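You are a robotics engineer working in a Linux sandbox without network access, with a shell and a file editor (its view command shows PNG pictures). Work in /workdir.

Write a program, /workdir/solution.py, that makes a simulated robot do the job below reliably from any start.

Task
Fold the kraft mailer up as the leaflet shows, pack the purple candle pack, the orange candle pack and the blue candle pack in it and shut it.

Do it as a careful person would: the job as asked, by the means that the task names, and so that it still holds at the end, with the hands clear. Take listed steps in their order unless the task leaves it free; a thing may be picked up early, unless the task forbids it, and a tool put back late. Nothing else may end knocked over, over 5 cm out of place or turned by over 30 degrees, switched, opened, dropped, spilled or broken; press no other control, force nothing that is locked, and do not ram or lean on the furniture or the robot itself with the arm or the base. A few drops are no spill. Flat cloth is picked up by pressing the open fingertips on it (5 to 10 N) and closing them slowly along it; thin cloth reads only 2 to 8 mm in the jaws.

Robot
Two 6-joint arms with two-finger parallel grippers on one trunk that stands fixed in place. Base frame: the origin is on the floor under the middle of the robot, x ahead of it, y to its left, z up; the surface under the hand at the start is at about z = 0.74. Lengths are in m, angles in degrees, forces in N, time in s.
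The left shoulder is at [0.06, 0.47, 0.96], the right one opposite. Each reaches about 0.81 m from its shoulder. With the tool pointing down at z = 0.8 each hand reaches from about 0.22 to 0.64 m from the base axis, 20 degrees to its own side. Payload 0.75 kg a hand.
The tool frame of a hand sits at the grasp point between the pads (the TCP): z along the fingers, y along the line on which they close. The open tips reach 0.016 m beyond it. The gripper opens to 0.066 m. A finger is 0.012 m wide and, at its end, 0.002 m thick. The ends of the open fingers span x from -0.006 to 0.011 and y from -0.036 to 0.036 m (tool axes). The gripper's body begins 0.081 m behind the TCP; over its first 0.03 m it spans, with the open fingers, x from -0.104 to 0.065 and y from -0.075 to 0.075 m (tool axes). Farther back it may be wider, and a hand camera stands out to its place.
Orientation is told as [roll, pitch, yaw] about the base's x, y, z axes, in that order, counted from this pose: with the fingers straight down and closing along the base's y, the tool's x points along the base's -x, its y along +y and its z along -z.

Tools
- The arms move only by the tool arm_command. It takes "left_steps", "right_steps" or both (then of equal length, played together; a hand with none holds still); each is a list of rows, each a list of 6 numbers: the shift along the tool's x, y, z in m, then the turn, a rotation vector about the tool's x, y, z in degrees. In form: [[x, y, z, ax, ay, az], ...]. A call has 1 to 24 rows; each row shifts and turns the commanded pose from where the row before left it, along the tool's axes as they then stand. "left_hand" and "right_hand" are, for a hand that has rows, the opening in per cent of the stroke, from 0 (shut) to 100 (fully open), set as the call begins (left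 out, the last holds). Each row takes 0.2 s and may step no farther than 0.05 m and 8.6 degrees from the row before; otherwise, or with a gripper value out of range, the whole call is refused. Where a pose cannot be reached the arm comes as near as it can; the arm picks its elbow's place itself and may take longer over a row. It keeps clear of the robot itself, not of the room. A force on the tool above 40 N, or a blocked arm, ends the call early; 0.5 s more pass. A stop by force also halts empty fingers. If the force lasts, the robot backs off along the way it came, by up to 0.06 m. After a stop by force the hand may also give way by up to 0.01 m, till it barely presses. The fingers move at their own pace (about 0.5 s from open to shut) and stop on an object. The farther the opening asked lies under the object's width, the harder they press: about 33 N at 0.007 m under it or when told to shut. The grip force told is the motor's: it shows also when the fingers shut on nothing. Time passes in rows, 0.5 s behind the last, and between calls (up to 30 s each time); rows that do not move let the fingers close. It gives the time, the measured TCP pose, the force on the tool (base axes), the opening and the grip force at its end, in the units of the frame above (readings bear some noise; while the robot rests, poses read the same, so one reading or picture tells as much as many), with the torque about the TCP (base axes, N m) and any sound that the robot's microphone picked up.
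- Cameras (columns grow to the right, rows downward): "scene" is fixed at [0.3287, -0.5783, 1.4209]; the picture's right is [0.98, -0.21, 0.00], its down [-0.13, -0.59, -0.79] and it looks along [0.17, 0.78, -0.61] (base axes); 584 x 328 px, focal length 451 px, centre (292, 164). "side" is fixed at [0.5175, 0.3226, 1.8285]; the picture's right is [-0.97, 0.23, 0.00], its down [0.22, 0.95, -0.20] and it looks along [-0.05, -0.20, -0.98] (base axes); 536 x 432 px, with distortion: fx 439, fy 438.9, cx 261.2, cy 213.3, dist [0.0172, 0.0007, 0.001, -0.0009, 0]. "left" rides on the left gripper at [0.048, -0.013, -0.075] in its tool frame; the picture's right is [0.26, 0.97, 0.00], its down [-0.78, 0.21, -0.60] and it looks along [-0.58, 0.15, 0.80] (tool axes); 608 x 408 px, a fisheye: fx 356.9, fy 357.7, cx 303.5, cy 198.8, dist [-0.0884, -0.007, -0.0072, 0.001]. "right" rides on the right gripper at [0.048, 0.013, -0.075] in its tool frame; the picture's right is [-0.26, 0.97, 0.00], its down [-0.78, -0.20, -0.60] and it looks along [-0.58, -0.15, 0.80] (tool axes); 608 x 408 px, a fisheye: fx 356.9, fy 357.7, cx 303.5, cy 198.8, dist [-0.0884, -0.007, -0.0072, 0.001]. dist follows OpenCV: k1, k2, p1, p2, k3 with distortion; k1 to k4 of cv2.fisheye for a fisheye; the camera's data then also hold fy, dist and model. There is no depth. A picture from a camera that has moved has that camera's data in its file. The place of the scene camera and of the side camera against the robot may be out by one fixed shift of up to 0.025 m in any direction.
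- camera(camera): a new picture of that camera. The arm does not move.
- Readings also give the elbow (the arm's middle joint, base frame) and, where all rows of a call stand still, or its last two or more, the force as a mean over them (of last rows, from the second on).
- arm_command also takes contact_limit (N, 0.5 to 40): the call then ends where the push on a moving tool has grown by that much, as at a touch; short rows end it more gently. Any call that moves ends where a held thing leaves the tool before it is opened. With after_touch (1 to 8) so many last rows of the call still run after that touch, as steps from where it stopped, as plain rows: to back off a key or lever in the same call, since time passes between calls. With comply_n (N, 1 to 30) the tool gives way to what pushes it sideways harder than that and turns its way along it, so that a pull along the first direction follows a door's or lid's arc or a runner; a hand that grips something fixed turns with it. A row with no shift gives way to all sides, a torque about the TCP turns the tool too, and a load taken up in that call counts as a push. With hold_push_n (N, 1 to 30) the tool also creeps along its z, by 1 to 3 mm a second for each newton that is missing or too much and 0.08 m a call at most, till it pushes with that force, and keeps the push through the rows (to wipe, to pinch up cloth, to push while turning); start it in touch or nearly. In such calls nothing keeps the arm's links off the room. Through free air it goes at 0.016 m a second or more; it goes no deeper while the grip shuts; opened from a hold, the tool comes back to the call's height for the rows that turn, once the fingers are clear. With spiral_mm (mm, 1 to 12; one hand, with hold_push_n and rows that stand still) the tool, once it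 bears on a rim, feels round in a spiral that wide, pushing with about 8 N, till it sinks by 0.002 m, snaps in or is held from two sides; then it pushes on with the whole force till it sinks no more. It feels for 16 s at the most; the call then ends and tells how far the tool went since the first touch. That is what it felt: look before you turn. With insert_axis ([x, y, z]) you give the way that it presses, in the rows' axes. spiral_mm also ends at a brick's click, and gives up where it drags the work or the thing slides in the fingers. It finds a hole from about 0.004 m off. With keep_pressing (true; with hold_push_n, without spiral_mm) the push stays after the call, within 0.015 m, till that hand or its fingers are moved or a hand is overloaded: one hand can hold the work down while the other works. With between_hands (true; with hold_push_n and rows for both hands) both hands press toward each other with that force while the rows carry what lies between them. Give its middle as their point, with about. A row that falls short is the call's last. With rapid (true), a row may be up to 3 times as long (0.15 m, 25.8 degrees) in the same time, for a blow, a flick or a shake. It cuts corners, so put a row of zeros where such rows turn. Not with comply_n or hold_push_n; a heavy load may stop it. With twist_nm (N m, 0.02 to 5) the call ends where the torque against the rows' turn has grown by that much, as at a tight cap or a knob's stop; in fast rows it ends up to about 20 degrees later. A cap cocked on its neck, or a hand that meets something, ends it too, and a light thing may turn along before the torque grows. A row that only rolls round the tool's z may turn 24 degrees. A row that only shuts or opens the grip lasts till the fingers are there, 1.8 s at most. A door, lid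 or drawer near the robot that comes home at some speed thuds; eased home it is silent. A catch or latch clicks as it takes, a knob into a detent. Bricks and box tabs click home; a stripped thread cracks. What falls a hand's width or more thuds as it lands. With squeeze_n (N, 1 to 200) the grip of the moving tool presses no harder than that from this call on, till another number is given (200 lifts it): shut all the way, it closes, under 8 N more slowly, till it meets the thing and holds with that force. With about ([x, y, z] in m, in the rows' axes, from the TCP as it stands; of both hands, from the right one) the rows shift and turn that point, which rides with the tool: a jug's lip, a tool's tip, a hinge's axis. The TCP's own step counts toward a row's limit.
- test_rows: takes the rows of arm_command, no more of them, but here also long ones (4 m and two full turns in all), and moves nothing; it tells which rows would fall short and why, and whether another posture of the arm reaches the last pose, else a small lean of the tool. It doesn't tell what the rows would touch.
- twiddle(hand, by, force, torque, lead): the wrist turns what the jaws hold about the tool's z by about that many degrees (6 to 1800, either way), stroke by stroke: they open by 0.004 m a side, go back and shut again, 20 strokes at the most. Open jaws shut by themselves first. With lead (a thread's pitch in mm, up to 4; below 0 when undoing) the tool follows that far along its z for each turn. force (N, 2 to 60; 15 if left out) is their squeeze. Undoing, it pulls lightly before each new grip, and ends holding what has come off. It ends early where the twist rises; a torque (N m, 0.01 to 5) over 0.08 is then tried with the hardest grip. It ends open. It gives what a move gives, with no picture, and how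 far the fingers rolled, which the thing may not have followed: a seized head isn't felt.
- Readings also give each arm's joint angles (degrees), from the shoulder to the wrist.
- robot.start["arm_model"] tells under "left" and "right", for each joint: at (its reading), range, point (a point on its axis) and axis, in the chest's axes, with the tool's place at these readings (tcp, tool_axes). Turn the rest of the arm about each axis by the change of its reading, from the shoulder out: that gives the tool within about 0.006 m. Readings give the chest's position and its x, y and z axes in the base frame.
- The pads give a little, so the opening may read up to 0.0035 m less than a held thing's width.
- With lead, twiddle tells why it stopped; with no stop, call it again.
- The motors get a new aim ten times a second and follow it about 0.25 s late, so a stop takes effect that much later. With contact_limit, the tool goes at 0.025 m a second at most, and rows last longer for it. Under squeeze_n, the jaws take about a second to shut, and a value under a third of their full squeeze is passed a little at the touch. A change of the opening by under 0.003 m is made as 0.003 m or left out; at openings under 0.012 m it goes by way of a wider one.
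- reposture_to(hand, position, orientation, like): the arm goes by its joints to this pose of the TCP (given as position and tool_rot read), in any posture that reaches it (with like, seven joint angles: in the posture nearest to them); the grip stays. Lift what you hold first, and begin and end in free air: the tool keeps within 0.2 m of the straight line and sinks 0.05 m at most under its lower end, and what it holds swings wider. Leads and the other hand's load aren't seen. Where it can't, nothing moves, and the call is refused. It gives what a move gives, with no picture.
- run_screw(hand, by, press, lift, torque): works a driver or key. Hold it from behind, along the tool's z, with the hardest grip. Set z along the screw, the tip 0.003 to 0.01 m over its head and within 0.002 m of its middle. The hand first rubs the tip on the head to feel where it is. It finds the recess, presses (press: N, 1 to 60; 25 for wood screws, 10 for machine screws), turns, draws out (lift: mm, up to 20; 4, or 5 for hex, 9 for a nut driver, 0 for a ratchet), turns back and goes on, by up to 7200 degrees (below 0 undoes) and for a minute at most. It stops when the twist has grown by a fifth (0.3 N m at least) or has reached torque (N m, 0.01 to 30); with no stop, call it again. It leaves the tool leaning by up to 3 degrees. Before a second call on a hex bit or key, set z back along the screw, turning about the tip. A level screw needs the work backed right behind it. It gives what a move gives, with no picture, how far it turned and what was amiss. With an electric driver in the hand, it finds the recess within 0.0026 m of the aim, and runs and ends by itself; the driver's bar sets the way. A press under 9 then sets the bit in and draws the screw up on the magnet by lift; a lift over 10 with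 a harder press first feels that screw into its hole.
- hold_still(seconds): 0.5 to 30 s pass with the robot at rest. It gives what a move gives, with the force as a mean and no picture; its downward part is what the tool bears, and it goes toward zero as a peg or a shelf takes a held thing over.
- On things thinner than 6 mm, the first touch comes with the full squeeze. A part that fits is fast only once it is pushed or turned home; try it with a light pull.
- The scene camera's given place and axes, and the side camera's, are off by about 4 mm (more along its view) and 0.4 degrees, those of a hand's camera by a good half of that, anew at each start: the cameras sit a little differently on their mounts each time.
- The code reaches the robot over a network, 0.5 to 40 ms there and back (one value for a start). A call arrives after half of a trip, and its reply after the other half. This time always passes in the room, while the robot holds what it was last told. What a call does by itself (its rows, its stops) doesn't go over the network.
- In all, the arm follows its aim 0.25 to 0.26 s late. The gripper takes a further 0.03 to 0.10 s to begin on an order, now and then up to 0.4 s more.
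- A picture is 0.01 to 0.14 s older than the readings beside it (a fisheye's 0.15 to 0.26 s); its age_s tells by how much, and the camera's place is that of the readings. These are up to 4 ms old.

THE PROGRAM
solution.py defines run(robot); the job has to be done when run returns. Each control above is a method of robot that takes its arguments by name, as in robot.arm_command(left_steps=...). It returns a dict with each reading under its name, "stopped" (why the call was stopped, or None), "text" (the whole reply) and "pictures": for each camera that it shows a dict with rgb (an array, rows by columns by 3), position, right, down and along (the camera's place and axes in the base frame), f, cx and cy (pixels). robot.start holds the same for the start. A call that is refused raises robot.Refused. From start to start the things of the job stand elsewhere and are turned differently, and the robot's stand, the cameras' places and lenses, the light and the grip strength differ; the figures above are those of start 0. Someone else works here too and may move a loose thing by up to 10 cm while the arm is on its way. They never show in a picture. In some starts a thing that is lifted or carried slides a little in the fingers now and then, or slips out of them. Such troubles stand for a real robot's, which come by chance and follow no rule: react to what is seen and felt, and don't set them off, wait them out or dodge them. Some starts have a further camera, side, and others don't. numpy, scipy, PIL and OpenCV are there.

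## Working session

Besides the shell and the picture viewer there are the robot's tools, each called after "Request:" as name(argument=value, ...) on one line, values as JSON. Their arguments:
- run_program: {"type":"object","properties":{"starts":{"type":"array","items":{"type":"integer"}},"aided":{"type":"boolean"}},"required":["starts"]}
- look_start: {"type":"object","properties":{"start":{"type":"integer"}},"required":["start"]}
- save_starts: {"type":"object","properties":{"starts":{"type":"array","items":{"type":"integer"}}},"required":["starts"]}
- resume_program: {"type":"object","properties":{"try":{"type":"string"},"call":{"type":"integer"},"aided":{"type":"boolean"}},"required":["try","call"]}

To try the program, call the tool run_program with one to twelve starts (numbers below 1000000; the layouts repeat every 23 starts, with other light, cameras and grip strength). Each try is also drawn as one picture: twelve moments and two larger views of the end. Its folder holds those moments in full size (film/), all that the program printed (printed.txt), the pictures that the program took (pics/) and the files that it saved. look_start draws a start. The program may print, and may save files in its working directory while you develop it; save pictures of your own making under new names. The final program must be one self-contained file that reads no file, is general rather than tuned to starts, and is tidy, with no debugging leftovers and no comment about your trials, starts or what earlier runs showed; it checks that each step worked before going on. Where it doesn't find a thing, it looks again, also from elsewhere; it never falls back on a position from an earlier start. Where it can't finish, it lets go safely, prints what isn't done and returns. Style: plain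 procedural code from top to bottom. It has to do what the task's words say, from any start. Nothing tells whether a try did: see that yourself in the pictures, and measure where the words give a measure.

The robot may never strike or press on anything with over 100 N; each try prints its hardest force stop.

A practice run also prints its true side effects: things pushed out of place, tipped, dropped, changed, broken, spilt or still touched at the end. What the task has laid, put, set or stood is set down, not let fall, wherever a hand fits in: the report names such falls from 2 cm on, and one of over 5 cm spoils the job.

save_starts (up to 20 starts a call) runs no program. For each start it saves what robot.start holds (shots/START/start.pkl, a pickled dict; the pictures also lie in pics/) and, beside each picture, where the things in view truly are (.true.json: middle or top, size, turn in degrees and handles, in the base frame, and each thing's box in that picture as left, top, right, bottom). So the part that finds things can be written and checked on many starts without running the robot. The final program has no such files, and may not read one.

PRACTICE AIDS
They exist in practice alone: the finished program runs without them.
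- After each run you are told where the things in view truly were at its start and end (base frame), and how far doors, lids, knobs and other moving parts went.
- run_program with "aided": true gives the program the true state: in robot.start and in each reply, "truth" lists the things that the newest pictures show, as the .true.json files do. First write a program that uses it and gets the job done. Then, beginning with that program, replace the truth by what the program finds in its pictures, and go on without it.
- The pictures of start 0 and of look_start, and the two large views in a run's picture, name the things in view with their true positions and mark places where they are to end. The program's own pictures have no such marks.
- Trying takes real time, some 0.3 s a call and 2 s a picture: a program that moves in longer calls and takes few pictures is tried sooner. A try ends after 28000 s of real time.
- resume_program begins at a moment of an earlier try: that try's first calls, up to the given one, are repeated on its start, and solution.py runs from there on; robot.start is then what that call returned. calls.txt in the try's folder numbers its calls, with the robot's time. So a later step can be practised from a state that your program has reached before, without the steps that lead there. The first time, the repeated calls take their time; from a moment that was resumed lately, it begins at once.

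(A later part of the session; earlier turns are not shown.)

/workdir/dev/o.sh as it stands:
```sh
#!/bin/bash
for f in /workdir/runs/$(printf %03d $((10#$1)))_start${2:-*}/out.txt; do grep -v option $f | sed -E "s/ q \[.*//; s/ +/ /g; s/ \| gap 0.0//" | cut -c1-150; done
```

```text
truly, parts that move: kraft mailer back wall turns from 90 (shut) to 0 (open) degrees: -0 at the start, -0 to 146.2 on the way, 91.2 at the end; kraft mailer right back ear turns from 90 (shut) to 0 (open) degrees: 0 at the start, -39.3 to 172 on the way, 89.5 at the end; kraft mailer right outer wall turns from 90 (shut) to 0 (open) degrees: -0 at the start, -4.2 to 90.6 on the way, 89.6 at the end; kraft mailer right wall top turns from 90 (shut) to 0 (open) degrees: -0 at the start, -0 to 98.3 on the way, 91.8 at the end; kraft mailer front wall turns from 90 (shut) to 0 (open) degrees: 0 at the start, -0.2 to 147.3 on the way, 89.2 at the end; kraft mailer right front ear turns from 90 (shut) to 0 (open) degrees: -0 at the start, -25.6 to 172 on the way, 89.5 at the end; kraft mailer right lid wing turns from 90 (shut) to 0 (open) degrees: 0 at the start, 0 to 165.5 on the way, 95.2 at the end; kraft mailer lid turns from 90 (shut) to 0 (open) degrees: -0 at the start, -2.7 to 91.4 on the way, 91.4 at the end
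The mailer is folded, packed and shut.

start 26: the program ran to its end; ended at 1639 s after 1085 calls; force stops 0; side effects: none; picture: runs/092_start26/film.png
truly, at the start (base frame, m): kraft mailer middle [0.362, 0.038, 0.741], turned -51.0 degrees; candle pack middle [0.321, -0.263, 0.787], turned -179.0 degrees; kraft mailer inside top [0.365, 0.041, 0.743], turned -51.0 degrees; candle pack middle [0.322, -0.327, 0.787], turned -179.0 degrees; candle pack middle [0.324, -0.391, 0.787], turned -179.0 degrees; kraft mailer front wall middle [0.295, -0.016, 0.741], turned to 0.0 degrees (shut 90.0, open 0.0); kraft mailer back wall middle [0.43, 0.093, 0.741], turned to -0.0 degrees (shut 90.0, open 0.0); kraft mailer right front ear middle [0.374, -0.112, 0.741], turned to -0.0 degrees (shut 90.0, open 0.0); kraft mailer right outer wall middle [0.448, -0.067, 0.741], turned to -0.0 degrees (shut 90.0, open 0.0); kraft mailer left front ear middle [0.218, 0.08, 0.741], turned to -0.0 degrees (shut 90.0, open 0.0); kraft mailer left outer wall middle [0.277, 0.144, 0.741], turned to -0.0 degrees (shut 90.0, open 0.0); kraft mailer right back ear middle [0.507, -0.004, 0.741], turned to 0.0 degrees (shut 90.0, open 0.0); kraft mailer right wall top middle [0.471, -0.095, 0.741], turned to 0.0 degrees (shut 90.0, open 0.0); kraft mailer left back ear middle [0.35, 0.188, 0.741], turned to 0.0 degrees (shut 90.0, open 0.0); kraft mailer left wall top middle [0.254, 0.171, 0.741], turned to -0.0 degrees (shut 90.0, open 0.0); kraft mailer right inner wall middle [0.493, -0.123, 0.741], turned to 0.0 degrees (shut 90.0, open 0.0)
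truly, at the end (base frame, m): kraft mailer left wall top middle [0.408, 0.258, 0.806], turned to 91.1 degrees (shut 90.0, open 0.0); kraft mailer right wall top middle [0.399, 0.058, 0.807], turned to 88.5 degrees (shut 90.0, open 0.0); kraft mailer left lid wing middle [0.409, 0.248, 0.78], turned to 94.5 degrees (shut 90.0, open 0.0); kraft mailer left outer wall middle [0.408, 0.262, 0.774], turned to 89.6 degrees (shut 90.0, open 0.0); kraft mailer left inner wall middle [0.408, 0.254, 0.774], turned to 88.3 degrees (shut 90.0, open 0.0); kraft mailer lid middle [0.404, 0.158, 0.804], turned to 91.5 degrees (shut 90.0, open 0.0); kraft mailer right outer wall middle [0.399, 0.055, 0.774], turned to 89.6 degrees (shut 90.0, open 0.0); kraft mailer right lid wing middle [0.401, 0.068, 0.78], turned to 94.7 degrees (shut 90.0, open 0.0); kraft mailer right inner wall middle [0.399, 0.062, 0.775], turned to 90.9 degrees (shut 90.0, open 0.0); kraft mailer front wall middle [0.349, 0.161, 0.774], turned to 89.3 degrees (shut 90.0, open 0.0); kraft mailer tuck flap middle [0.352, 0.161, 0.773], turned to 88.1 degrees (shut 90.0, open 0.0); kraft mailer back wall middle [0.457, 0.156, 0.774], turned to 91.1 degrees (shut 90.0, open 0.0); order rack middle [0.322, -0.329, 0.756], turned -179.0 degrees
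truly, parts that move: kraft mailer front wall turns from 90 (shut) to 0 (open) degrees: 0 at the start, 0 to 147.8 on the way, 89.3 at the end; kraft mailer back wall turns from 90 (shut) to 0 (open) degrees: -0 at the start, -0 to 150.1 on the way, 91.1 at the end; kraft mailer right front ear turns from 90 (shut) to 0 (open) degrees: -0 at the start, -27.2 to 172 on the way, 89.5 at the end; kraft mailer right outer wall turns from 90 (shut) to 0 (open) degrees: -0 at the start, -0.2 to 90.6 on the way, 89.6 at the end; kraft mailer left front ear turns from 90 (shut) to 0 (open) degrees: -0 at the start, -27.8 to 172 on the way, 89.5 at the end; kraft mailer left outer wall turns from 90 (shut) to 0 (open) degrees: -0 at the start, -0.7 to 90.6 on the way, 89.6 at the end; kraft mailer right back ear turns from 90 (shut) to 0 (open) degrees: 0 at the start, -35.4 to 172 on the way, 89.5 at the end; kraft mailer right wall top turns from 90 (shut) to 0 (open) degrees: 0 at the start, -0.3 to 98.8 on the way, 88.5 at the end
The mailer is folded, packed and shut.

start 27: the program ran to its end; ended at 1661 s after 1100 calls; force stops 0; side effects: none; picture: runs/092_start27/film.png
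truly, at the start (base frame, m): kraft mailer middle [0.423, 0.273, 0.741], turned -76.0 degrees; candle pack middle [0.297, -0.113, 0.787], turned -81.0 degrees; kraft mailer inside top [0.427, 0.274, 0.743], turned -76.0 degrees; candle pack middle [0.36, -0.103, 0.787], turned -81.0 degrees; candle pack middle [0.423, -0.092, 0.787], turned -81.0 degrees; order rack middle [0.36, -0.103, 0.756], turned -81.0 degrees; kraft mailer right inner wall middle [0.474, 0.072, 0.741], turned to 0.0 degrees (shut 90.0, open 0.0); kraft mailer right front ear middle [0.371, 0.132, 0.741], turned to -0.0 degrees (shut 90.0, open 0.0); kraft mailer left outer wall middle [0.39, 0.405, 0.741], turned to -0.0 degrees (shut 90.0, open 0.0); kraft mailer right wall top middle [0.465, 0.107, 0.741], turned to 0.0 degrees (shut 90.0, open 0.0); kraft mailer left back ear middle [0.475, 0.414, 0.741], turned to 0.0 degrees (shut 90.0, open 0.0); kraft mailer back wall middle [0.507, 0.294, 0.741], turned to -0.0 degrees (shut 90.0, open 0.0); kraft mailer left wall top middle [0.381, 0.44, 0.741], turned to 0.0 degrees (shut 90.0, open 0.0); kraft mailer left front ear middle [0.31, 0.372, 0.741], turned to -0.0 degrees (shut 90.0, open 0.0); kraft mailer front wall middle [0.339, 0.252, 0.741], turned to 0.0 degrees (shut 90.0, open 0.0); kraft mailer right outer wall middle [0.456, 0.141, 0.741], turned to -0.0 degrees (shut 90.0, open 0.0)
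truly, at the end (base frame, m): kraft mailer middle [0.398, 0.149, 0.741], turned -94.0 degrees; kraft mailer left wall top middle [0.405, 0.249, 0.807], turned to 87.2 degrees (shut 90.0, open 0.0); kraft mailer right wall top middle [0.391, 0.049, 0.806], turned to 93.0 degrees (shut 90.0, open 0.0); kraft mailer left lid wing middle [0.406, 0.239, 0.78], turned to 94.6 degrees (shut 90.0, open 0.0); kraft mailer left outer wall middle [0.405, 0.253, 0.774], turned to 89.6 degrees (shut 90.0, open 0.0); kraft mailer left inner wall middle [0.405, 0.245, 0.775], turned to 92.1 degrees (shut 90.0, open 0.0); kraft mailer lid middle [0.399, 0.149, 0.804], turned to 91.5 degrees (shut 90.0, open 0.0); kraft mailer right outer wall middle [0.391, 0.046, 0.774], turned to 89.6 degrees (shut 90.0, open 0.0); kraft mailer right lid wing middle [0.393, 0.059, 0.78], turned to 94.2 degrees (shut 90.0, open 0.0); kraft mailer right inner wall middle [0.392, 0.053, 0.774], turned to 86.4 degrees (shut 90.0, open 0.0); order rack middle [0.359, -0.103, 0.756], turned -81.0 degrees; kraft mailer front wall middle [0.344, 0.153, 0.774], turned to 89.4 degrees (shut 90.0, open 0.0); kraft mailer tuck flap middle [0.347, 0.153, 0.773], turned to 88.1 degrees (shut 90.0, open 0.0); kraft mailer back wall middle [0.452, 0.146, 0.774], turned to 91.0 degrees (shut 90.0, open 0.0); red t-shirt middle [0.67, -0.257, 0.767], its own corners (two of the hem, then the upper outer ends) [[0.644, -0.334, 0.745], [0.567, -0.18, 0.745], [0.695, -0.193, 0.745], [0.683, -0.278, 0.745]], the middle of its top edge [0.697, -0.19, 0.746], 19% lying open; plastic tray middle [0.65, -0.27, 0.758], turned -90.0 degrees
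truly, parts that move: kraft mailer right inner wall turns from 90 (shut) to 0 (open) degrees: 0 at the start, 0 to 112.2 on the way, 86.4 at the end; kraft mailer right front ear turns from 90 (shut) to 0 (open) degrees: -0 at the start, -27.6 to 172 on the way, 89.5 at the end; kraft mailer left outer wall turns from 90 (shut) to 0 (open) degrees: -0 at the start, -0 to 90.6 on the way, 89.6 at the end; kraft mailer right wall top turns from 90 (shut) to 0 (open) degrees: 0 at the start, 0 to 99.2 on the way, 93 at the end; kraft mailer left back ear turns from 90 (shut) to 0 (open) degrees: 0 at the start, -40.9 to 161.1 on the way, 89.5 at the end; kraft mailer back wall turns from 90 (shut) to 0 (open) degrees: -0 at the start, -0 to 151.5 on the way, 91 at the end; kraft mailer left wall top turns from 90 (shut) to 0 (open) degrees: 0 at the start, 0 to 98.3 on the way, 87.2 at the end; kraft mailer left front ear turns from 90 (shut) to 0 (open) degrees: -0 at the start, -27.8 to 172 on the way, 89.5 at the end
Trouble with placing the mailer: the mailer is not where it was.
The mailer is folded, packed and shut.

start 28: the program ran to its end; ended at 1707 s after 1134 calls; force stops 0; side effects: none; picture: runs/092_start28/film.png
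truly, at the start (base frame, m): kraft mailer middle [0.409, 0.261, 0.741], turned -60.0 degrees; candle pack middle [0.294, -0.068, 0.787], turned -105.0 degrees; kraft mailer inside top [0.413, 0.263, 0.743], turned -60.0 degrees; candle pack middle [0.356, -0.086, 0.787], turned -105.0 degrees; candle pack middle [0.418, -0.103, 0.787], turned -105.0 degrees; order rack middle [0.356, -0.086, 0.756], turned -105.0 degrees; kraft mailer left outer wall middle [0.341, 0.378, 0.741], turned to -0.0 degrees (shut 90.0, open 0.0); kraft mailer left front ear middle [0.273, 0.325, 0.741], turned to -0.0 degrees (shut 90.0, open 0.0); kraft mailer front wall middle [0.335, 0.217, 0.741], turned to 0.0 degrees (shut 90.0, open 0.0); kraft mailer left wall top middle [0.323, 0.409, 0.741], turned to 0.0 degrees (shut 90.0, open 0.0); kraft mailer right front ear middle [0.398, 0.111, 0.741], turned to -0.0 degrees (shut 90.0, open 0.0); kraft mailer left back ear middle [0.42, 0.411, 0.741], turned to 0.0 degrees (shut 90.0, open 0.0); kraft mailer back wall middle [0.484, 0.304, 0.741], turned to -0.0 degrees (shut 90.0, open 0.0); kraft mailer left inner wall middle [0.305, 0.44, 0.741], turned to 0.0 degrees (shut 90.0, open 0.0); kraft mailer right inner wall middle [0.514, 0.082, 0.741], turned to 0.0 degrees (shut 90.0, open 0.0); kraft mailer right wall top middle [0.496, 0.112, 0.741], turned to 0.0 degrees (shut 90.0, open 0.0)
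truly, at the end (base frame, m): kraft mailer left wall top middle [0.401, 0.26, 0.806], turned to 91.1 degrees (shut 90.0, open 0.0); kraft mailer right wall top middle [0.397, 0.06, 0.807], turned to 89.0 degrees (shut 90.0, open 0.0); kraft mailer left lid wing middle [0.402, 0.25, 0.78], turned to 94.8 degrees (shut 90.0, open 0.0); kraft mailer left outer wall middle [0.401, 0.263, 0.774], turned to 89.6 degrees (shut 90.0, open 0.0); kraft mailer left inner wall middle [0.401, 0.256, 0.774], turned to 88.2 degrees (shut 90.0, open 0.0); kraft mailer lid middle [0.399, 0.16, 0.804], turned to 91.4 degrees (shut 90.0, open 0.0); kraft mailer right outer wall middle [0.397, 0.056, 0.774], turned to 89.6 degrees (shut 90.0, open 0.0); kraft mailer right lid wing middle [0.399, 0.07, 0.78], turned to 94.6 degrees (shut 90.0, open 0.0); kraft mailer right inner wall middle [0.397, 0.064, 0.775], turned to 90.4 degrees (shut 90.0, open 0.0); order rack middle [0.356, -0.085, 0.756], turned -105.0 degrees; kraft mailer front wall middle [0.345, 0.161, 0.774], turned to 89.3 degrees (shut 90.0, open 0.0); kraft mailer tuck flap middle [0.348, 0.161, 0.773], turned to 88.2 degrees (shut 90.0, open 0.0); kraft mailer back wall middle [0.452, 0.159, 0.774], turned to 91.1 degrees (shut 90.0, open 0.0); red t-shirt middle [0.67, -0.257, 0.767], its own corners (two of the hem, then the upper outer ends) [[0.644, -0.334, 0.745], [0.567, -0.18, 0.745], [0.695, -0.193, 0.745], [0.683, -0.278, 0.745]], the middle of its top edge [0.697, -0.19, 0.746], 19% lying open; plastic tray middle [0.65, -0.27, 0.758], turned -90.0 degrees
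truly, parts that move: kraft mailer left outer wall turns from 90 (shut) to 0 (open) degrees: -0 at the start, -0 to 90.8 on the way, 89.6 at the end; kraft mailer left front ear turns from 90 (shut) to 0 (open) degrees: -0 at the start, -27.8 to 172 on the way, 89.5 at the end; kraft mailer front wall turns from 90 (shut) to 0 (open) degrees: 0 at the start, 0 to 147.4 on the way, 89.3 at the end; kraft mailer left wall top turns from 90 (shut) to 0 (open) degrees: 0 at the start, 0 to 94.9 on the way, 91.1 at the end; kraft mailer right front ear turns from 90 (shut) to 0 (open) degrees: -0 at the start, -26.1 to 172 on the way, 89.5 at the end; kraft mailer left back ear turns from 90 (shut) to 0 (open) degrees: 0 at the start, -26 to 162 on the way, 89.5 at the end; kraft mailer back wall turns from 90 (shut) to 0 (open) degrees: -0 at the start, -0 to 147.2 on the way, 91.1 at the end; kraft mailer left inner wall turns from 90 (shut) to 0 (open) degrees: 0 at the start, 0 to 112.4 on the way, 88.2 at the end
The mailer is folded, packed and shut.

start 29: the program ran to its end; ended at 1604 s after 1026 calls; force stops 0; side effects: none; picture: runs/092_start29/film.png
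truly, at the start (base frame, m): kraft mailer middle [0.365, 0.181, 0.741], turned -99.0 degrees; candle pack middle [0.308, -0.13, 0.787], turned -85.0 degrees; kraft mailer inside top [0.369, 0.18, 0.743], turned -99.0 degrees; candle pack middle [0.372, -0.124, 0.787], turned -85.0 degrees; candle pack middle [0.436, -0.118, 0.787], turned -85.0 degrees; kraft mailer back wall middle [0.451, 0.167, 0.741], turned to -0.0 degrees (shut 90.0, open 0.0); order rack middle [0.372, -0.124, 0.756], turned -85.0 degrees; kraft mailer front wall middle [0.28, 0.195, 0.741], turned to 0.0 degrees (shut 90.0, open 0.0); kraft mailer right inner wall middle [0.332, -0.023, 0.741], turned to 0.0 degrees (shut 90.0, open 0.0); kraft mailer right outer wall middle [0.344, 0.047, 0.741], turned to -0.0 degrees (shut 90.0, open 0.0); kraft mailer left outer wall middle [0.386, 0.315, 0.741], turned to -0.0 degrees (shut 90.0, open 0.0); kraft mailer right back ear middle [0.43, 0.045, 0.741], turned to 0.0 degrees (shut 90.0, open 0.0); kraft mailer right wall top middle [0.338, 0.011, 0.741], turned to 0.0 degrees (shut 90.0, open 0.0); kraft mailer left back ear middle [0.468, 0.29, 0.741], turned to 0.0 degrees (shut 90.0, open 0.0); kraft mailer lid middle [0.534, 0.154, 0.741], turned to -0.0 degrees (shut 90.0, open 0.0); kraft mailer right front ear middle [0.261, 0.072, 0.741], turned to -0.0 degrees (shut 90.0, open 0.0)
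truly, at the end (base frame, m): kraft mailer left wall top middle [0.41, 0.247, 0.807], turned to 89.3 degrees (shut 90.0, open 0.0); kraft mailer left lid wing middle [0.411, 0.236, 0.78], turned to 97.1 degrees (shut 90.0, open 0.0); kraft mailer right wall top middle [0.39, 0.048, 0.807], turned to 89.9 degrees (shut 90.0, open 0.0); kraft mailer left outer wall middle [0.411, 0.25, 0.774], turned to 89.6 degrees (shut 90.0, open 0.0); kraft mailer left inner wall middle [0.41, 0.243, 0.775], turned to 90.0 degrees (shut 90.0, open 0.0); kraft mailer lid middle [0.4, 0.147, 0.804], turned to 91.4 degrees (shut 90.0, open 0.0); kraft mailer right outer wall middle [0.389, 0.044, 0.774], turned to 89.6 degrees (shut 90.0, open 0.0); kraft mailer right lid wing middle [0.392, 0.057, 0.78], turned to 94.2 degrees (shut 90.0, open 0.0); kraft mailer right inner wall middle [0.39, 0.051, 0.775], turned to 89.5 degrees (shut 90.0, open 0.0); order rack middle [0.37, -0.124, 0.756], turned -85.0 degrees; kraft mailer front wall middle [0.346, 0.153, 0.774], turned to 89.2 degrees (shut 90.0, open 0.0); kraft mailer tuck flap middle [0.349, 0.153, 0.773], turned to 88.2 degrees (shut 90.0, open 0.0); kraft mailer back wall middle [0.453, 0.142, 0.774], turned to 91.1 degrees (shut 90.0, open 0.0); red t-shirt middle [0.67, -0.257, 0.767], its own corners (two of the hem, then the upper outer ends) [[0.644, -0.334, 0.745], [0.567, -0.18, 0.745], [0.695, -0.193, 0.745], [0.683, -0.278, 0.745]], the middle of its top edge [0.697, -0.19, 0.746], 19% lying open; plastic tray middle [0.65, -0.27, 0.758], turned -90.0 degrees
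truly, parts that move: kraft mailer back wall turns from 90 (shut) to 0 (open) degrees: -0 at the start, -0.1 to 150.8 on the way, 91.1 at the end; kraft mailer front wall turns from 90 (shut) to 0 (open) degrees: 0 at the start, 0 to 147.5 on the way, 89.2 at the end; kraft mailer right inner wall turns from 90 (shut) to 0 (open) degrees: 0 at the start, 0 to 111.5 on the way, 89.5 at the end; kraft mailer right outer wall turns from 90 (shut) to 0 (open) degrees: -0 at the start, -0 to 90.6 on the way, 89.6 at the end; kraft mailer left outer wall turns from 90 (shut) to 0 (open) degrees: -0 at the start, -0 to 90.7 on the way, 89.6 at the end; kraft mailer right back ear turns from 90 (shut) to 0 (open) degrees: 0 at the start, -38.1 to 172 on the way, 89.5 at the end; kraft mailer right wall top turns from 90 (shut) to 0 (open) degrees: 0 at the start, -0.3 to 99.1 on the way, 89.9 at the end; kraft mailer left back ear turns from 90 (shut) to 0 (open) degrees: 0 at the start, -38.1 to 164.4 on the way, 89.5 at the end
The mailer is folded, packed and shut.

start 31: the program ran to its end; ended at 1744 s after 1170 calls; force stops 1, the hardest at 40 N; side effects: none; picture: runs/092_start31/film.png
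truly, at the start (base frame, m): kraft mailer middle [0.355, 0.211, 0.741], turned -59.0 degrees; candle pack middle [0.289, -0.142, 0.787], turned -99.0 degrees; kraft mailer inside top [0.359, 0.213, 0.743], turned -59.0 degrees; candle pack middle [0.352, -0.152, 0.787], turned -99.0 degrees; candle pack middle [0.415, -0.162, 0.787], turned -99.0 degrees; order rack middle [0.352, -0.152, 0.756], turned -99.0 degrees; kraft mailer back wall middle [0.43, 0.255, 0.741], turned to -0.0 degrees (shut 90.0, open 0.0); kraft mailer front wall middle [0.281, 0.166, 0.741], turned to 0.0 degrees (shut 90.0, open 0.0); kraft mailer right front ear middle [0.346, 0.061, 0.741], turned to -0.0 degrees (shut 90.0, open 0.0); kraft mailer left outer wall middle [0.285, 0.327, 0.741], turned to -0.0 degrees (shut 90.0, open 0.0); kraft mailer left back ear middle [0.364, 0.361, 0.741], turned to 0.0 degrees (shut 90.0, open 0.0); kraft mailer left front ear middle [0.219, 0.273, 0.741], turned to -0.0 degrees (shut 90.0, open 0.0); kraft mailer right outer wall middle [0.426, 0.094, 0.741], turned to -0.0 degrees (shut 90.0, open 0.0); kraft mailer right back ear middle [0.492, 0.149, 0.741], turned to 0.0 degrees (shut 90.0, open 0.0); kraft mailer left wall top middle [0.267, 0.358, 0.741], turned to -0.0 degrees (shut 90.0, open 0.0); kraft mailer lid middle [0.502, 0.299, 0.741], turned to -0.0 degrees (shut 90.0, open 0.0)
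truly, at the end (base frame, m): kraft mailer left wall top middle [0.408, 0.258, 0.806], turned to 91.4 degrees (shut 90.0, open 0.0); kraft mailer right wall top middle [0.395, 0.058, 0.806], turned to 93.3 degrees (shut 90.0, open 0.0); kraft mailer left lid wing middle [0.409, 0.248, 0.78], turned to 95.2 degrees (shut 90.0, open 0.0); kraft mailer left outer wall middle [0.408, 0.261, 0.774], turned to 89.6 degrees (shut 90.0, open 0.0); kraft mailer left inner wall middle [0.407, 0.254, 0.774], turned to 87.9 degrees (shut 90.0, open 0.0); kraft mailer lid middle [0.402, 0.158, 0.804], turned to 91.5 degrees (shut 90.0, open 0.0); kraft mailer right outer wall middle [0.395, 0.055, 0.774], turned to 89.6 degrees (shut 90.0, open 0.0); kraft mailer right lid wing middle [0.397, 0.068, 0.78], turned to 94.4 degrees (shut 90.0, open 0.0); kraft mailer right inner wall middle [0.395, 0.062, 0.774], turned to 86.1 degrees (shut 90.0, open 0.0); kraft mailer front wall middle [0.347, 0.161, 0.774], turned to 89.4 degrees (shut 90.0, open 0.0); kraft mailer tuck flap middle [0.35, 0.161, 0.773], turned to 88.1 degrees (shut 90.0, open 0.0); order rack middle [0.352, -0.152, 0.756], turned -99.0 degrees; kraft mailer back wall middle [0.455, 0.155, 0.774], turned to 91.0 degrees (shut 90.0, open 0.0); red t-shirt middle [0.67, -0.307, 0.767], its own corners (two of the hem, then the upper outer ends) [[0.644, -0.384, 0.745], [0.567, -0.23, 0.745], [0.695, -0.243, 0.745], [0.683, -0.328, 0.745]], the middle of its top edge [0.697, -0.24, 0.746], 19% lying open; plastic tray middle [0.65, -0.32, 0.758], turned -90.0 degrees
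truly, parts that move: kraft mailer back wall turns from 90 (shut) to 0 (open) degrees: -0 at the start, -0 to 152.8 on the way, 91 at the end; kraft mailer front wall turns from 90 (shut) to 0 (open) degrees: 0 at the start, 0 to 148.3 on the way, 89.4 at the end; kraft mailer right front ear turns from 90 (shut) to 0 (open) degrees: -0 at the start, -27.8 to 172 on the way, 89.5 at the end; kraft mailer left outer wall turns from 90 (shut) to 0 (open) degrees: -0 at the start, -0 to 90.6 on the way, 89.6 at the end; kraft mailer left back ear turns from 90 (shut) to 0 (open) degrees: 0 at the start, -46.1 to 162.1 on the way, 89.5 at the end; kraft mailer left front ear turns from 90 (shut) to 0 (open) degrees: -0 at the start, -28.5 to 172 on the way, 89.5 at the end; kraft mailer right outer wall turns from 90 (shut) to 0 (open) degrees: -0 at the start, -1.3 to 90.6 on the way, 89.6 at the end; kraft mailer right back ear turns from 90 (shut) to 0 (open) degrees: 0 at the start, -46.1 to 172 on the way, 89.5 at the end
Trouble with placing the blank: the arm was stopped: stopped in row 6 (left hand): the force on the tool passed its limit at 40 N (the readings are from after the stop); the commanded pose is now the measured one.
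The mailer is folded, packed and shut.

start 32: the program ran to its end; ended at 1755 s after 1186 calls; force stops 0; side effects: none; picture: runs/092_start32/film.png
truly, at the start (base frame, m): kraft mailer middle [0.378, 0.242, 0.741], turned -66.0 degrees; candle pack middle [0.287, -0.087, 0.787], turned -96.0 degrees; kraft mailer inside top [0.381, 0.244, 0.743], turned -66.0 degrees; candle pack middle [0.35, -0.094, 0.787], turned -96.0 degrees; candle pack middle [0.414, -0.101, 0.787], turned -96.0 degrees; kraft mailer back wall middle [0.457, 0.277, 0.741], turned to -0.0 degrees (shut 90.0, open 0.0); order rack middle [0.35, -0.094, 0.756], turned -96.0 degrees; kraft mailer lid middle [0.534, 0.312, 0.741], turned to -0.0 degrees (shut 90.0, open 0.0); kraft mailer left back ear middle [0.405, 0.39, 0.741], turned to 0.0 degrees (shut 90.0, open 0.0); kraft mailer left lid wing middle [0.487, 0.418, 0.741], turned to 0.0 degrees (shut 90.0, open 0.0); kraft mailer right back ear middle [0.506, 0.164, 0.741], turned to 0.0 degrees (shut 90.0, open 0.0); kraft mailer right lid wing middle [0.581, 0.206, 0.741], turned to 0.0 degrees (shut 90.0, open 0.0); kraft mailer tuck flap middle [0.609, 0.345, 0.741], turned to -0.0 degrees (shut 90.0, open 0.0); kraft mailer left outer wall middle [0.323, 0.367, 0.741], turned to -0.0 degrees (shut 90.0, open 0.0); kraft mailer right front ear middle [0.35, 0.095, 0.741], turned to -0.0 degrees (shut 90.0, open 0.0); kraft mailer right outer wall middle [0.433, 0.118, 0.741], turned to -0.0 degrees (shut 90.0, open 0.0)
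truly, at the end (base frame, m): kraft mailer middle [0.399, 0.163, 0.741], turned -83.0 degrees; kraft mailer left wall top middle [0.387, 0.263, 0.807], turned to 87.1 degrees (shut 90.0, open 0.0); kraft mailer left lid wing middle [0.389, 0.253, 0.78], turned to 95.1 degrees (shut 90.0, open 0.0); kraft mailer left outer wall middle [0.386, 0.266, 0.774], turned to 89.6 degrees (shut 90.0, open 0.0); kraft mailer left inner wall middle [0.387, 0.259, 0.775], turned to 92.2 degrees (shut 90.0, open 0.0); kraft mailer right wall top middle [0.412, 0.064, 0.806], turned to 92.1 degrees (shut 90.0, open 0.0); kraft mailer lid middle [0.4, 0.163, 0.804], turned to 91.5 degrees (shut 90.0, open 0.0); kraft mailer right outer wall middle [0.412, 0.061, 0.774], turned to 89.6 degrees (shut 90.0, open 0.0); kraft mailer right lid wing middle [0.412, 0.074, 0.78], turned to 95.3 degrees (shut 90.0, open 0.0); kraft mailer right inner wall middle [0.411, 0.068, 0.774], turned to 87.3 degrees (shut 90.0, open 0.0); order rack middle [0.351, -0.094, 0.756], turned -96.0 degrees; kraft mailer front wall middle [0.345, 0.156, 0.774], turned to 89.4 degrees (shut 90.0, open 0.0); kraft mailer back wall middle [0.452, 0.17, 0.774], turned to 91.0 degrees (shut 90.0, open 0.0); red t-shirt middle [0.67, -0.257, 0.767], its own corners (two of the hem, then the upper outer ends) [[0.644, -0.334, 0.745], [0.567, -0.179, 0.745], [0.696, -0.192, 0.745], [0.683, -0.278, 0.745]], the middle of its top edge [0.697, -0.19, 0.746], 19% lying open; plastic tray middle [0.65, -0.27, 0.758], turned -90.0 degrees
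truly, parts that move: kraft mailer back wall turns from 90 (shut) to 0 (open) degrees: -0 at the start, -0 to 141.2 on the way, 91 at the end; kraft mailer lid turns from 90 (shut) to 0 (open) degrees: -0 at the start, -2.5 to 91.5 on the way, 91.5 at the end; kraft mailer left back ear turns from 90 (shut) to 0 (open) degrees: 0 at the start, -27.8 to 163.9 on the way, 89.5 at the end; kraft mailer left lid wing turns from 90 (shut) to 0 (open) degrees: 0 at the start, -15.8 to 165.2 on the way, 95.1 at the end; kraft mailer right back ear turns from 90 (shut) to 0 (open) degrees: 0 at the start, -27.8 to 168.6 on the way, 89.5 at the end; kraft mailer right lid wing turns from 90 (shut) to 0 (open) degrees: 0 at the start, -15.2 to 167.9 on the way, 95.3 at the end; kraft mailer tuck flap turns from 90 (shut) to 0 (open) degrees: -0 at the start, -0 to 130.9 on the way, 88.1 at the end; kraft mailer left outer wall turns from 90 (shut) to 0 (open) degrees: -0 at the start, -0 to 90.6 on the way, 89.6 at the end
The mailer is folded, packed and shut.

start 37: the program ran to its end; ended at 1456 s after 1017 calls; force stops 0; side effects: none; picture: runs/092_start37/film.png
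truly, at the start (base frame, m): kraft mailer middle [0.46, 0.298, 0.741], turned -55.0 degrees; candle pack middle [0.396, -0.132, 0.787], turned -30.0 degrees; kraft mailer inside top [0.463, 0.301, 0.743], turned -55.0 degrees; candle pack middle [0.429, -0.077, 0.787], turned -30.0 degrees; candle pack middle [0.461, -0.021, 0.787], turned -30.0 degrees; kraft mailer back wall middle [0.531, 0.348, 0.741], turned to -0.0 degrees (shut 90.0, open 0.0); kraft mailer left outer wall middle [0.383, 0.41, 0.741], turned to -0.0 degrees (shut 90.0, open 0.0); kraft mailer left back ear middle [0.46, 0.449, 0.741], turned to 0.0 degrees (shut 90.0, open 0.0); kraft mailer left wall top middle [0.362, 0.44, 0.741], turned to 0.0 degrees (shut 90.0, open 0.0); kraft mailer front wall middle [0.389, 0.249, 0.741], turned to 0.0 degrees (shut 90.0, open 0.0); kraft mailer left front ear middle [0.319, 0.352, 0.741], turned to -0.0 degrees (shut 90.0, open 0.0); order rack middle [0.429, -0.077, 0.756], turned -30.0 degrees; kraft mailer lid middle [0.601, 0.396, 0.741], turned to -0.0 degrees (shut 90.0, open 0.0); kraft mailer left lid wing middle [0.535, 0.491, 0.741], turned to 0.0 degrees (shut 90.0, open 0.0); kraft mailer left inner wall middle [0.342, 0.469, 0.741], turned to 0.0 degrees (shut 90.0, open 0.0); kraft mailer right back ear middle [0.6, 0.245, 0.741], turned to 0.0 degrees (shut 90.0, open 0.0)
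truly, at the end (base frame, m): kraft mailer middle [0.37, 0.149, 0.741], turned -84.0 degrees; candle pack middle [0.375, 0.176, 0.751], turned 0.0 degrees; kraft mailer inside top [0.374, 0.15, 0.743], turned -84.0 degrees; candle pack middle [0.376, 0.178, 0.768], turned 1.0 degrees; candle pack middle [0.463, -0.024, 0.787], turned -31.0 degrees; kraft mailer left lid wing middle [0.415, 0.271, 0.859], turned to -3.8 degrees (shut 90.0, open 0.0); kraft mailer tuck flap middle [0.428, 0.155, 0.94], turned to 0.1 degrees (shut 90.0, open 0.0); kraft mailer left wall top middle [0.36, 0.249, 0.806], turned to 92.0 degrees (shut 90.0, open 0.0); kraft mailer right lid wing middle [0.411, 0.063, 0.86], turned to 95.3 degrees (shut 90.0, open 0.0); kraft mailer lid middle [0.426, 0.155, 0.859], turned to -1.3 degrees (shut 90.0, open 0.0); kraft mailer left outer wall middle [0.359, 0.252, 0.774], turned to 89.6 degrees (shut 90.0, open 0.0); kraft mailer right wall top middle [0.38, 0.05, 0.807], turned to 89.9 degrees (shut 90.0, open 0.0); kraft mailer left inner wall middle [0.36, 0.245, 0.774], turned to 87.4 degrees (shut 90.0, open 0.0); kraft mailer right front ear middle [0.35, 0.047, 0.773], turned to 89.5 degrees (shut 90.0, open 0.0); kraft mailer right outer wall middle [0.381, 0.046, 0.774], turned to 89.6 degrees (shut 90.0, open 0.0); kraft mailer right inner wall middle [0.38, 0.053, 0.775], turned to 89.4 degrees (shut 90.0, open 0.0)
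truly, parts that move: kraft mailer back wall turns from 90 (shut) to 0 (open) degrees: -0 at the start, -0 to 143.7 on the way, 89.5 at the end; kraft mailer left outer wall turns from 90 (shut) to 0 (open) degrees: -0 at the start, -0 to 90.6 on the way, 89.6 at the end; kraft mailer left back ear turns from 90 (shut) to 0 (open) degrees: 0 at the start, -32.3 to 156.1 on the way, 89.5 at the end; kraft mailer left wall top turns from 90 (shut) to 0 (open) degrees: 0 at the start, 0 to 98.7 on the way, 92 at the end; kraft mailer front wall turns from 90 (shut) to 0 (open) degrees: 0 at the start, 0 to 145.1 on the way, 89.7 at the end; kraft mailer left front ear turns from 90 (shut) to 0 (open) degrees: -0 at the start, -21.3 to 172 on the way, 89.5 at the end; kraft mailer lid turns from 90 (shut) to 0 (open) degrees: -0 at the start, -2.4 to 9.5 on the way, -1.3 at the end; kraft mailer left lid wing turns from 90 (shut) to 0 (open) degrees: 0 at the start, -16.8 to 62.6 on the way, -3.8 at the end
Trouble with taking a candle pack to the mailer: the right arm cannot reach.
Trouble with taking a candle pack to the mailer: the right arm cannot reach.
Trouble with taking a candle pack to the mailer: the right arm cannot reach.
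Stopped, because taking a candle pack to the mailer did not work. Not done: packing the candle packs, folding the left wing and the tuck flap, shutting the lid.

start 40: the program ran to its end; ended at 1835 s after 1298 calls; force stops 0; side effects: none; picture: runs/092_start40/film.png
truly, at the start (base frame, m): kraft mailer middle [0.441, 0.218, 0.741], turned -66.0 degrees; candle pack middle [0.442, -0.203, 0.787], turned 46.0 degrees; kraft mailer inside top [0.445, 0.219, 0.743], turned -66.0 degrees; candle pack middle [0.396, -0.159, 0.787], turned 46.0 degrees; candle pack middle [0.35, -0.114, 0.787], turned 46.0 degrees; order rack middle [0.396, -0.159, 0.756], turned 46.0 degrees; kraft mailer right front ear middle [0.413, 0.07, 0.741], turned to -0.0 degrees (shut 90.0, open 0.0); kraft mailer front wall middle [0.362, 0.183, 0.741], turned to 0.0 degrees (shut 90.0, open 0.0); kraft mailer right inner wall middle [0.524, 0.028, 0.741], turned to 0.0 degrees (shut 90.0, open 0.0); kraft mailer right wall top middle [0.51, 0.06, 0.741], turned to 0.0 degrees (shut 90.0, open 0.0); kraft mailer right outer wall middle [0.495, 0.093, 0.741], turned to -0.0 degrees (shut 90.0, open 0.0); kraft mailer left front ear middle [0.313, 0.297, 0.741], turned to -0.0 degrees (shut 90.0, open 0.0); kraft mailer left outer wall middle [0.387, 0.342, 0.741], turned to -0.0 degrees (shut 90.0, open 0.0); kraft mailer back wall middle [0.52, 0.252, 0.741], turned to -0.0 degrees (shut 90.0, open 0.0); kraft mailer left wall top middle [0.372, 0.375, 0.741], turned to 0.0 degrees (shut 90.0, open 0.0); kraft mailer right back ear middle [0.569, 0.138, 0.741], turned to 0.0 degrees (shut 90.0, open 0.0)
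truly, at the end (base frame, m): kraft mailer middle [0.41, 0.195, 0.741], turned -32.0 degrees; candle pack middle [0.39, 0.22, 0.751], turned -129.0 degrees; kraft mailer inside top [0.412, 0.199, 0.743], turned -32.0 degrees; candle pack middle [0.388, 0.221, 0.768], turned -124.0 degrees; candle pack middle [0.394, 0.218, 0.784], turned -120.0 degrees; kraft mailer tuck flap middle [0.381, 0.148, 0.885], turned to -7.1 degrees (shut 90.0, open 0.0); kraft mailer left lid wing middle [0.331, 0.24, 0.817], turned to 93.0 degrees (shut 90.0, open 0.0); kraft mailer lid middle [0.415, 0.203, 0.836], turned to 54.4 degrees (shut 90.0, open 0.0); kraft mailer left wall top middle [0.325, 0.248, 0.807], turned to 86.4 degrees (shut 90.0, open 0.0); kraft mailer left inner wall middle [0.328, 0.246, 0.775], turned to 93.0 degrees (shut 90.0, open 0.0); kraft mailer left outer wall middle [0.322, 0.25, 0.774], turned to 89.6 degrees (shut 90.0, open 0.0); kraft mailer back wall middle [0.438, 0.241, 0.774], turned to 91.0 degrees (shut 90.0, open 0.0); kraft mailer right lid wing middle [0.484, 0.144, 0.817], turned to 95.2 degrees (shut 90.0, open 0.0); kraft mailer right wall top middle [0.495, 0.142, 0.807], turned to 87.4 degrees (shut 90.0, open 0.0); kraft mailer front wall middle [0.382, 0.149, 0.774], turned to 89.8 degrees (shut 90.0, open 0.0); order rack middle [0.396, -0.159, 0.756], turned 46.0 degrees
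truly, parts that move: kraft mailer right front ear turns from 90 (shut) to 0 (open) degrees: -0 at the start, -27.8 to 172 on the way, 89.5 at the end; kraft mailer front wall turns from 90 (shut) to 0 (open) degrees: 0 at the start, 0 to 148.1 on the way, 89.8 at the end; kraft mailer right inner wall turns from 90 (shut) to 0 (open) degrees: 0 at the start, 0 to 113.6 on the way, 91.9 at the end; kraft mailer right wall top turns from 90 (shut) to 0 (open) degrees: 0 at the start, 0 to 99.1 on the way, 87.4 at the end; kraft mailer right outer wall turns from 90 (shut) to 0 (open) degrees: -0 at the start, -1.8 to 90.6 on the way, 89.6 at the end; kraft mailer left front ear turns from 90 (shut) to 0 (open) degrees: -0 at the start, -27.9 to 172 on the way, 89.5 at the end; kraft mailer left outer wall turns from 90 (shut) to 0 (open) degrees: -0 at the start, -0 to 90.6 on the way, 89.6 at the end; kraft mailer back wall turns from 90 (shut) to 0 (open) degrees: -0 at the start, -0 to 148.7 on the way, 91 at the end
Trouble with taking a candle pack to the mailer: a pack has slipped out of the fingers.
Trouble with shutting the lid: the right hand finds no room to work.
Trouble with shutting the lid: the right hand finds no room to work.
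Stopped, because shutting the lid did not work. Not done: shutting the lid.

start 41: the program ran to its end; ended at 1610 s after 1046 calls; force stops 0; side effects: none; picture: runs/092_start41/film.png
truly, at the start (base frame, m): kraft mailer middle [0.335, 0.27, 0.741], turned -73.0 degrees; candle pack middle [0.419, -0.102, 0.787], turned 96.0 degrees; kraft mailer inside top [0.339, 0.272, 0.743], turned -73.0 degrees; candle pack middle [0.355, -0.109, 0.787], turned 96.0 degrees; candle pack middle [0.291, -0.116, 0.787], turned 96.0 degrees; order rack middle [0.355, -0.109, 0.756], turned 96.0 degrees; kraft mailer back wall middle [0.418, 0.296, 0.741], turned to -0.0 degrees (shut 90.0, open 0.0); kraft mailer right back ear middle [0.453, 0.177, 0.741], turned to 0.0 degrees (shut 90.0, open 0.0); kraft mailer right outer wall middle [0.375, 0.14, 0.741], turned to -0.0 degrees (shut 90.0, open 0.0); kraft mailer right wall top middle [0.385, 0.106, 0.741], turned to 0.0 degrees (shut 90.0, open 0.0); kraft mailer front wall middle [0.253, 0.245, 0.741], turned to -0.0 degrees (shut 90.0, open 0.0); kraft mailer lid middle [0.499, 0.32, 0.741], turned to -0.0 degrees (shut 90.0, open 0.0); kraft mailer right lid wing middle [0.533, 0.209, 0.741], turned to 0.0 degrees (shut 90.0, open 0.0); kraft mailer right front ear middle [0.29, 0.127, 0.741], turned to -0.0 degrees (shut 90.0, open 0.0); kraft mailer right inner wall middle [0.395, 0.072, 0.741], turned to 0.0 degrees (shut 90.0, open 0.0); kraft mailer left back ear middle [0.381, 0.414, 0.741], turned to 0.0 degrees (shut 90.0, open 0.0)
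truly, at the end (base frame, m): kraft mailer left wall top middle [0.413, 0.255, 0.806], turned to 90.5 degrees (shut 90.0, open 0.0); kraft mailer left lid wing middle [0.414, 0.245, 0.78], turned to 94.8 degrees (shut 90.0, open 0.0); kraft mailer right wall top middle [0.401, 0.055, 0.807], turned to 90.0 degrees (shut 90.0, open 0.0); kraft mailer left outer wall middle [0.413, 0.259, 0.774], turned to 89.6 degrees (shut 90.0, open 0.0); kraft mailer left inner wall middle [0.412, 0.251, 0.774], turned to 88.9 degrees (shut 90.0, open 0.0); kraft mailer lid middle [0.407, 0.155, 0.804], turned to 91.4 degrees (shut 90.0, open 0.0); kraft mailer right outer wall middle [0.401, 0.052, 0.774], turned to 89.6 degrees (shut 90.0, open 0.0); kraft mailer right lid wing middle [0.403, 0.065, 0.78], turned to 95.3 degrees (shut 90.0, open 0.0); kraft mailer right inner wall middle [0.401, 0.059, 0.775], turned to 89.4 degrees (shut 90.0, open 0.0); kraft mailer front wall middle [0.353, 0.158, 0.774], turned to 89.3 degrees (shut 90.0, open 0.0); kraft mailer tuck flap middle [0.356, 0.158, 0.773], turned to 88.2 degrees (shut 90.0, open 0.0); order rack middle [0.353, -0.11, 0.756], turned 96.0 degrees; kraft mailer back wall middle [0.46, 0.152, 0.774], turned to 91.1 degrees (shut 90.0, open 0.0); red t-shirt middle [0.67, -0.257, 0.767], its own corners (two of the hem, then the upper outer ends) [[0.644, -0.334, 0.745], [0.567, -0.18, 0.745], [0.695, -0.193, 0.745], [0.683, -0.278, 0.745]], the middle of its top edge [0.697, -0.19, 0.746], 19% lying open; plastic tray middle [0.65, -0.27, 0.758], turned -90.0 degrees
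truly, parts that move: kraft mailer back wall turns from 90 (shut) to 0 (open) degrees: -0 at the start, -0 to 150.4 on the way, 91.1 at the end; kraft mailer right back ear turns from 90 (shut) to 0 (open) degrees: 0 at the start, -36.1 to 169.1 on the way, 89.5 at the end; kraft mailer right outer wall turns from 90 (shut) to 0 (open) degrees: -0 at the start, -1.7 to 90.6 on the way, 89.6 at the end; kraft mailer right wall top turns from 90 (shut) to 0 (open) degrees: 0 at the start, 0 to 99.1 on the way, 90 at the end; kraft mailer front wall turns from 90 (shut) to 0 (open) degrees: -0 at the start, -0 to 147 on the way, 89.3 at the end; kraft mailer lid turns from 90 (shut) to 0 (open) degrees: -0 at the start, -2.8 to 91.5 on the way, 91.4 at the end; kraft mailer right lid wing turns from 90 (shut) to 0 (open) degrees: 0 at the start, 0 to 167.9 on the way, 95.3 at the end; kraft mailer right front ear turns from 90 (shut) to 0 (open) degrees: -0 at the start, -24.6 to 172 on the way, 89.5 at the end
The mailer is folded, packed and shut.
```

```bash
cd /workdir; mkdir -p /tmp/src_092; cp src/* /tmp/src_092/; dev/o.sh 92 40 | awk '/MARK wing2/{f=1} f' | grep -v "!!" | cut -d' ' -f3- | cut -c1-130 | head -34; grep "option pack" runs/092_start37/out.txt | cut -c1-80; dev/o.sh 92 37 | grep "rack\|placed" | cut -c1-100 | tail -5
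```

```text
MARK wing2
[112] look (403 157 -94) d(0 -1 -0) E(-1 -0 0) 330 0.92 
twisted l 5 39 174 | err 15 -9 3 | F 5 0 2 | gap 8.5
[113] ~twisted (396 157 -93) li=9 tu=80 Rto=88 Rin=92
[114] LOOK (390 159 -93) d(-1 -12 1) E(-13 0 0) 260 0.68 li=3/7 tu=53 Lto*=92/86 2s
MARK tuck
[115] look (398 158 -93) d(1 7 -0) E(-4 -1 0) 466 0.78 tu*=53/45 Lto*=92/86 
stop r 1 -58 33 | err 1 -2 1 | F 15 -4 3
[116] look (401 158 -93) d(-0 3 0) E(-1 -1 0) 316 0.99 tu*=53/45 Lto*=92/86 
carried 25 l -34 7 133 | err -2 -1 3 | F -0 7 6 | gap 56.4
carried 33 l -34 4 123 | err -3 1 1 | F -0 8 3 | gap 51.1
carried 42 l -34 -2 116 | err -5 3 2 | F 0 9 4 | gap 50.8
[117] LOOK (404 157 -89) d(1 3 4) E(-1 -3 0) 263 0.85 li=60/61 tu=120/-39 Lto*=92/86 2s
carried 49 l -35 -5 110 | err -8 8 3 | F -0 10 6 | gap 50.4
carried 55 l -32 -14 101 | err -7 6 2 | F 0 9 5 | gap 50.4
carried 61 l -29 -25 92 | err -4 -1 -2 | F -0 6 3 | gap 49.0
[118] LOOK (415 171 -67) d(-14 12 22) E(-1 -2 0) 335 0.83 li=81/81 tu=129/-25 Lto*=92/86 1s
carried 66 l -35 -24 85 | err -5 -2 -5 | F 4 4 -1 | gap 49.2
carried 71 l -34 -24 84 | err -5 -2 -5 | F -1 1 7 | gap 49.2
carried 71 l -34 -24 84 | err -5 -2 -5 | F -1 1 7 | gap 49.2
[119] ~ (409 170 -66) ba=91 fr=90 li=86 tu=-37 Lwi=93
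home l -33 -32 78 | err -1 1 1 | F 0 3 16 | gap 57.5
[120] ~ (402 174 -62) ba=91 fr=90 li=89 tu=-46 Lwi=93 Rwi=95
[121] LOOK (420 178 -58) d(-5 8 8) E(-0 1 1) 629 0.95 li=45/42 tu=-10/-9 Lto*=92/86 3s
[122] look (420 177 -58) d(1 -0 0) E(-0 -0 1) 541 0.94 Lto*=92/86 
stop r 1 -58 32 | err 1 -2 0 | F 5 -11 5
[123] look (421 178 -58) d(0 1 1) E(-1 -1 0) 324 0.94 Lto*=92/86 
carried 47 l -20 -9 113 | err 2 3 6 | F 2 2 5 | gap 55.2
carried 47 l -21 -10 110 | err 3 2 7 | F 4 2 7 | gap 51.1
carried 48 l -23 -11 107 | err 2 2 6 | F -4 -2 5 | gap 50.8
[124] LOOK (418 188 -46) d(-10 3 12) E(1 -2 -0) 296 0.75 li=48/69 tu=111/-41 Lto*=92/86 1s
carried 49 l -28 -8 107 | err 1 5 5 | F 5 5 -0 | gap 50.8
carried 55 l -26 -14 99 | err -1 4 2 | F -5 2 7 | gap 47.6
carried 61 l -28 -22 89 | err -5 -0 -3 | F -5 3 4 | gap 47.6
#830 t1245   option pack card 103 arm 36
#899 t1326   option pack card 46 arm 25
#968 t1404   option pack card 5 arm -inf
#987 t1425   option pack card 4 arm -inf
#1006 t1446   option pack card 4 arm -inf
#899 t1326 [86] rack (431 -75 -32) (431 -78 -32) 108 0.96
#905 t1330 rack still True 127 0.89
#968 t1404 [95] rack (430 -76 -31) (430 -79 -32) 105 0.93
#987 t1425 [97] rack (430 -76 -31) (430 -79 -32) 108 0.96
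#1006 t1446 [99] rack (430 -76 -31) (430 -79 -32) 110 0.97
```

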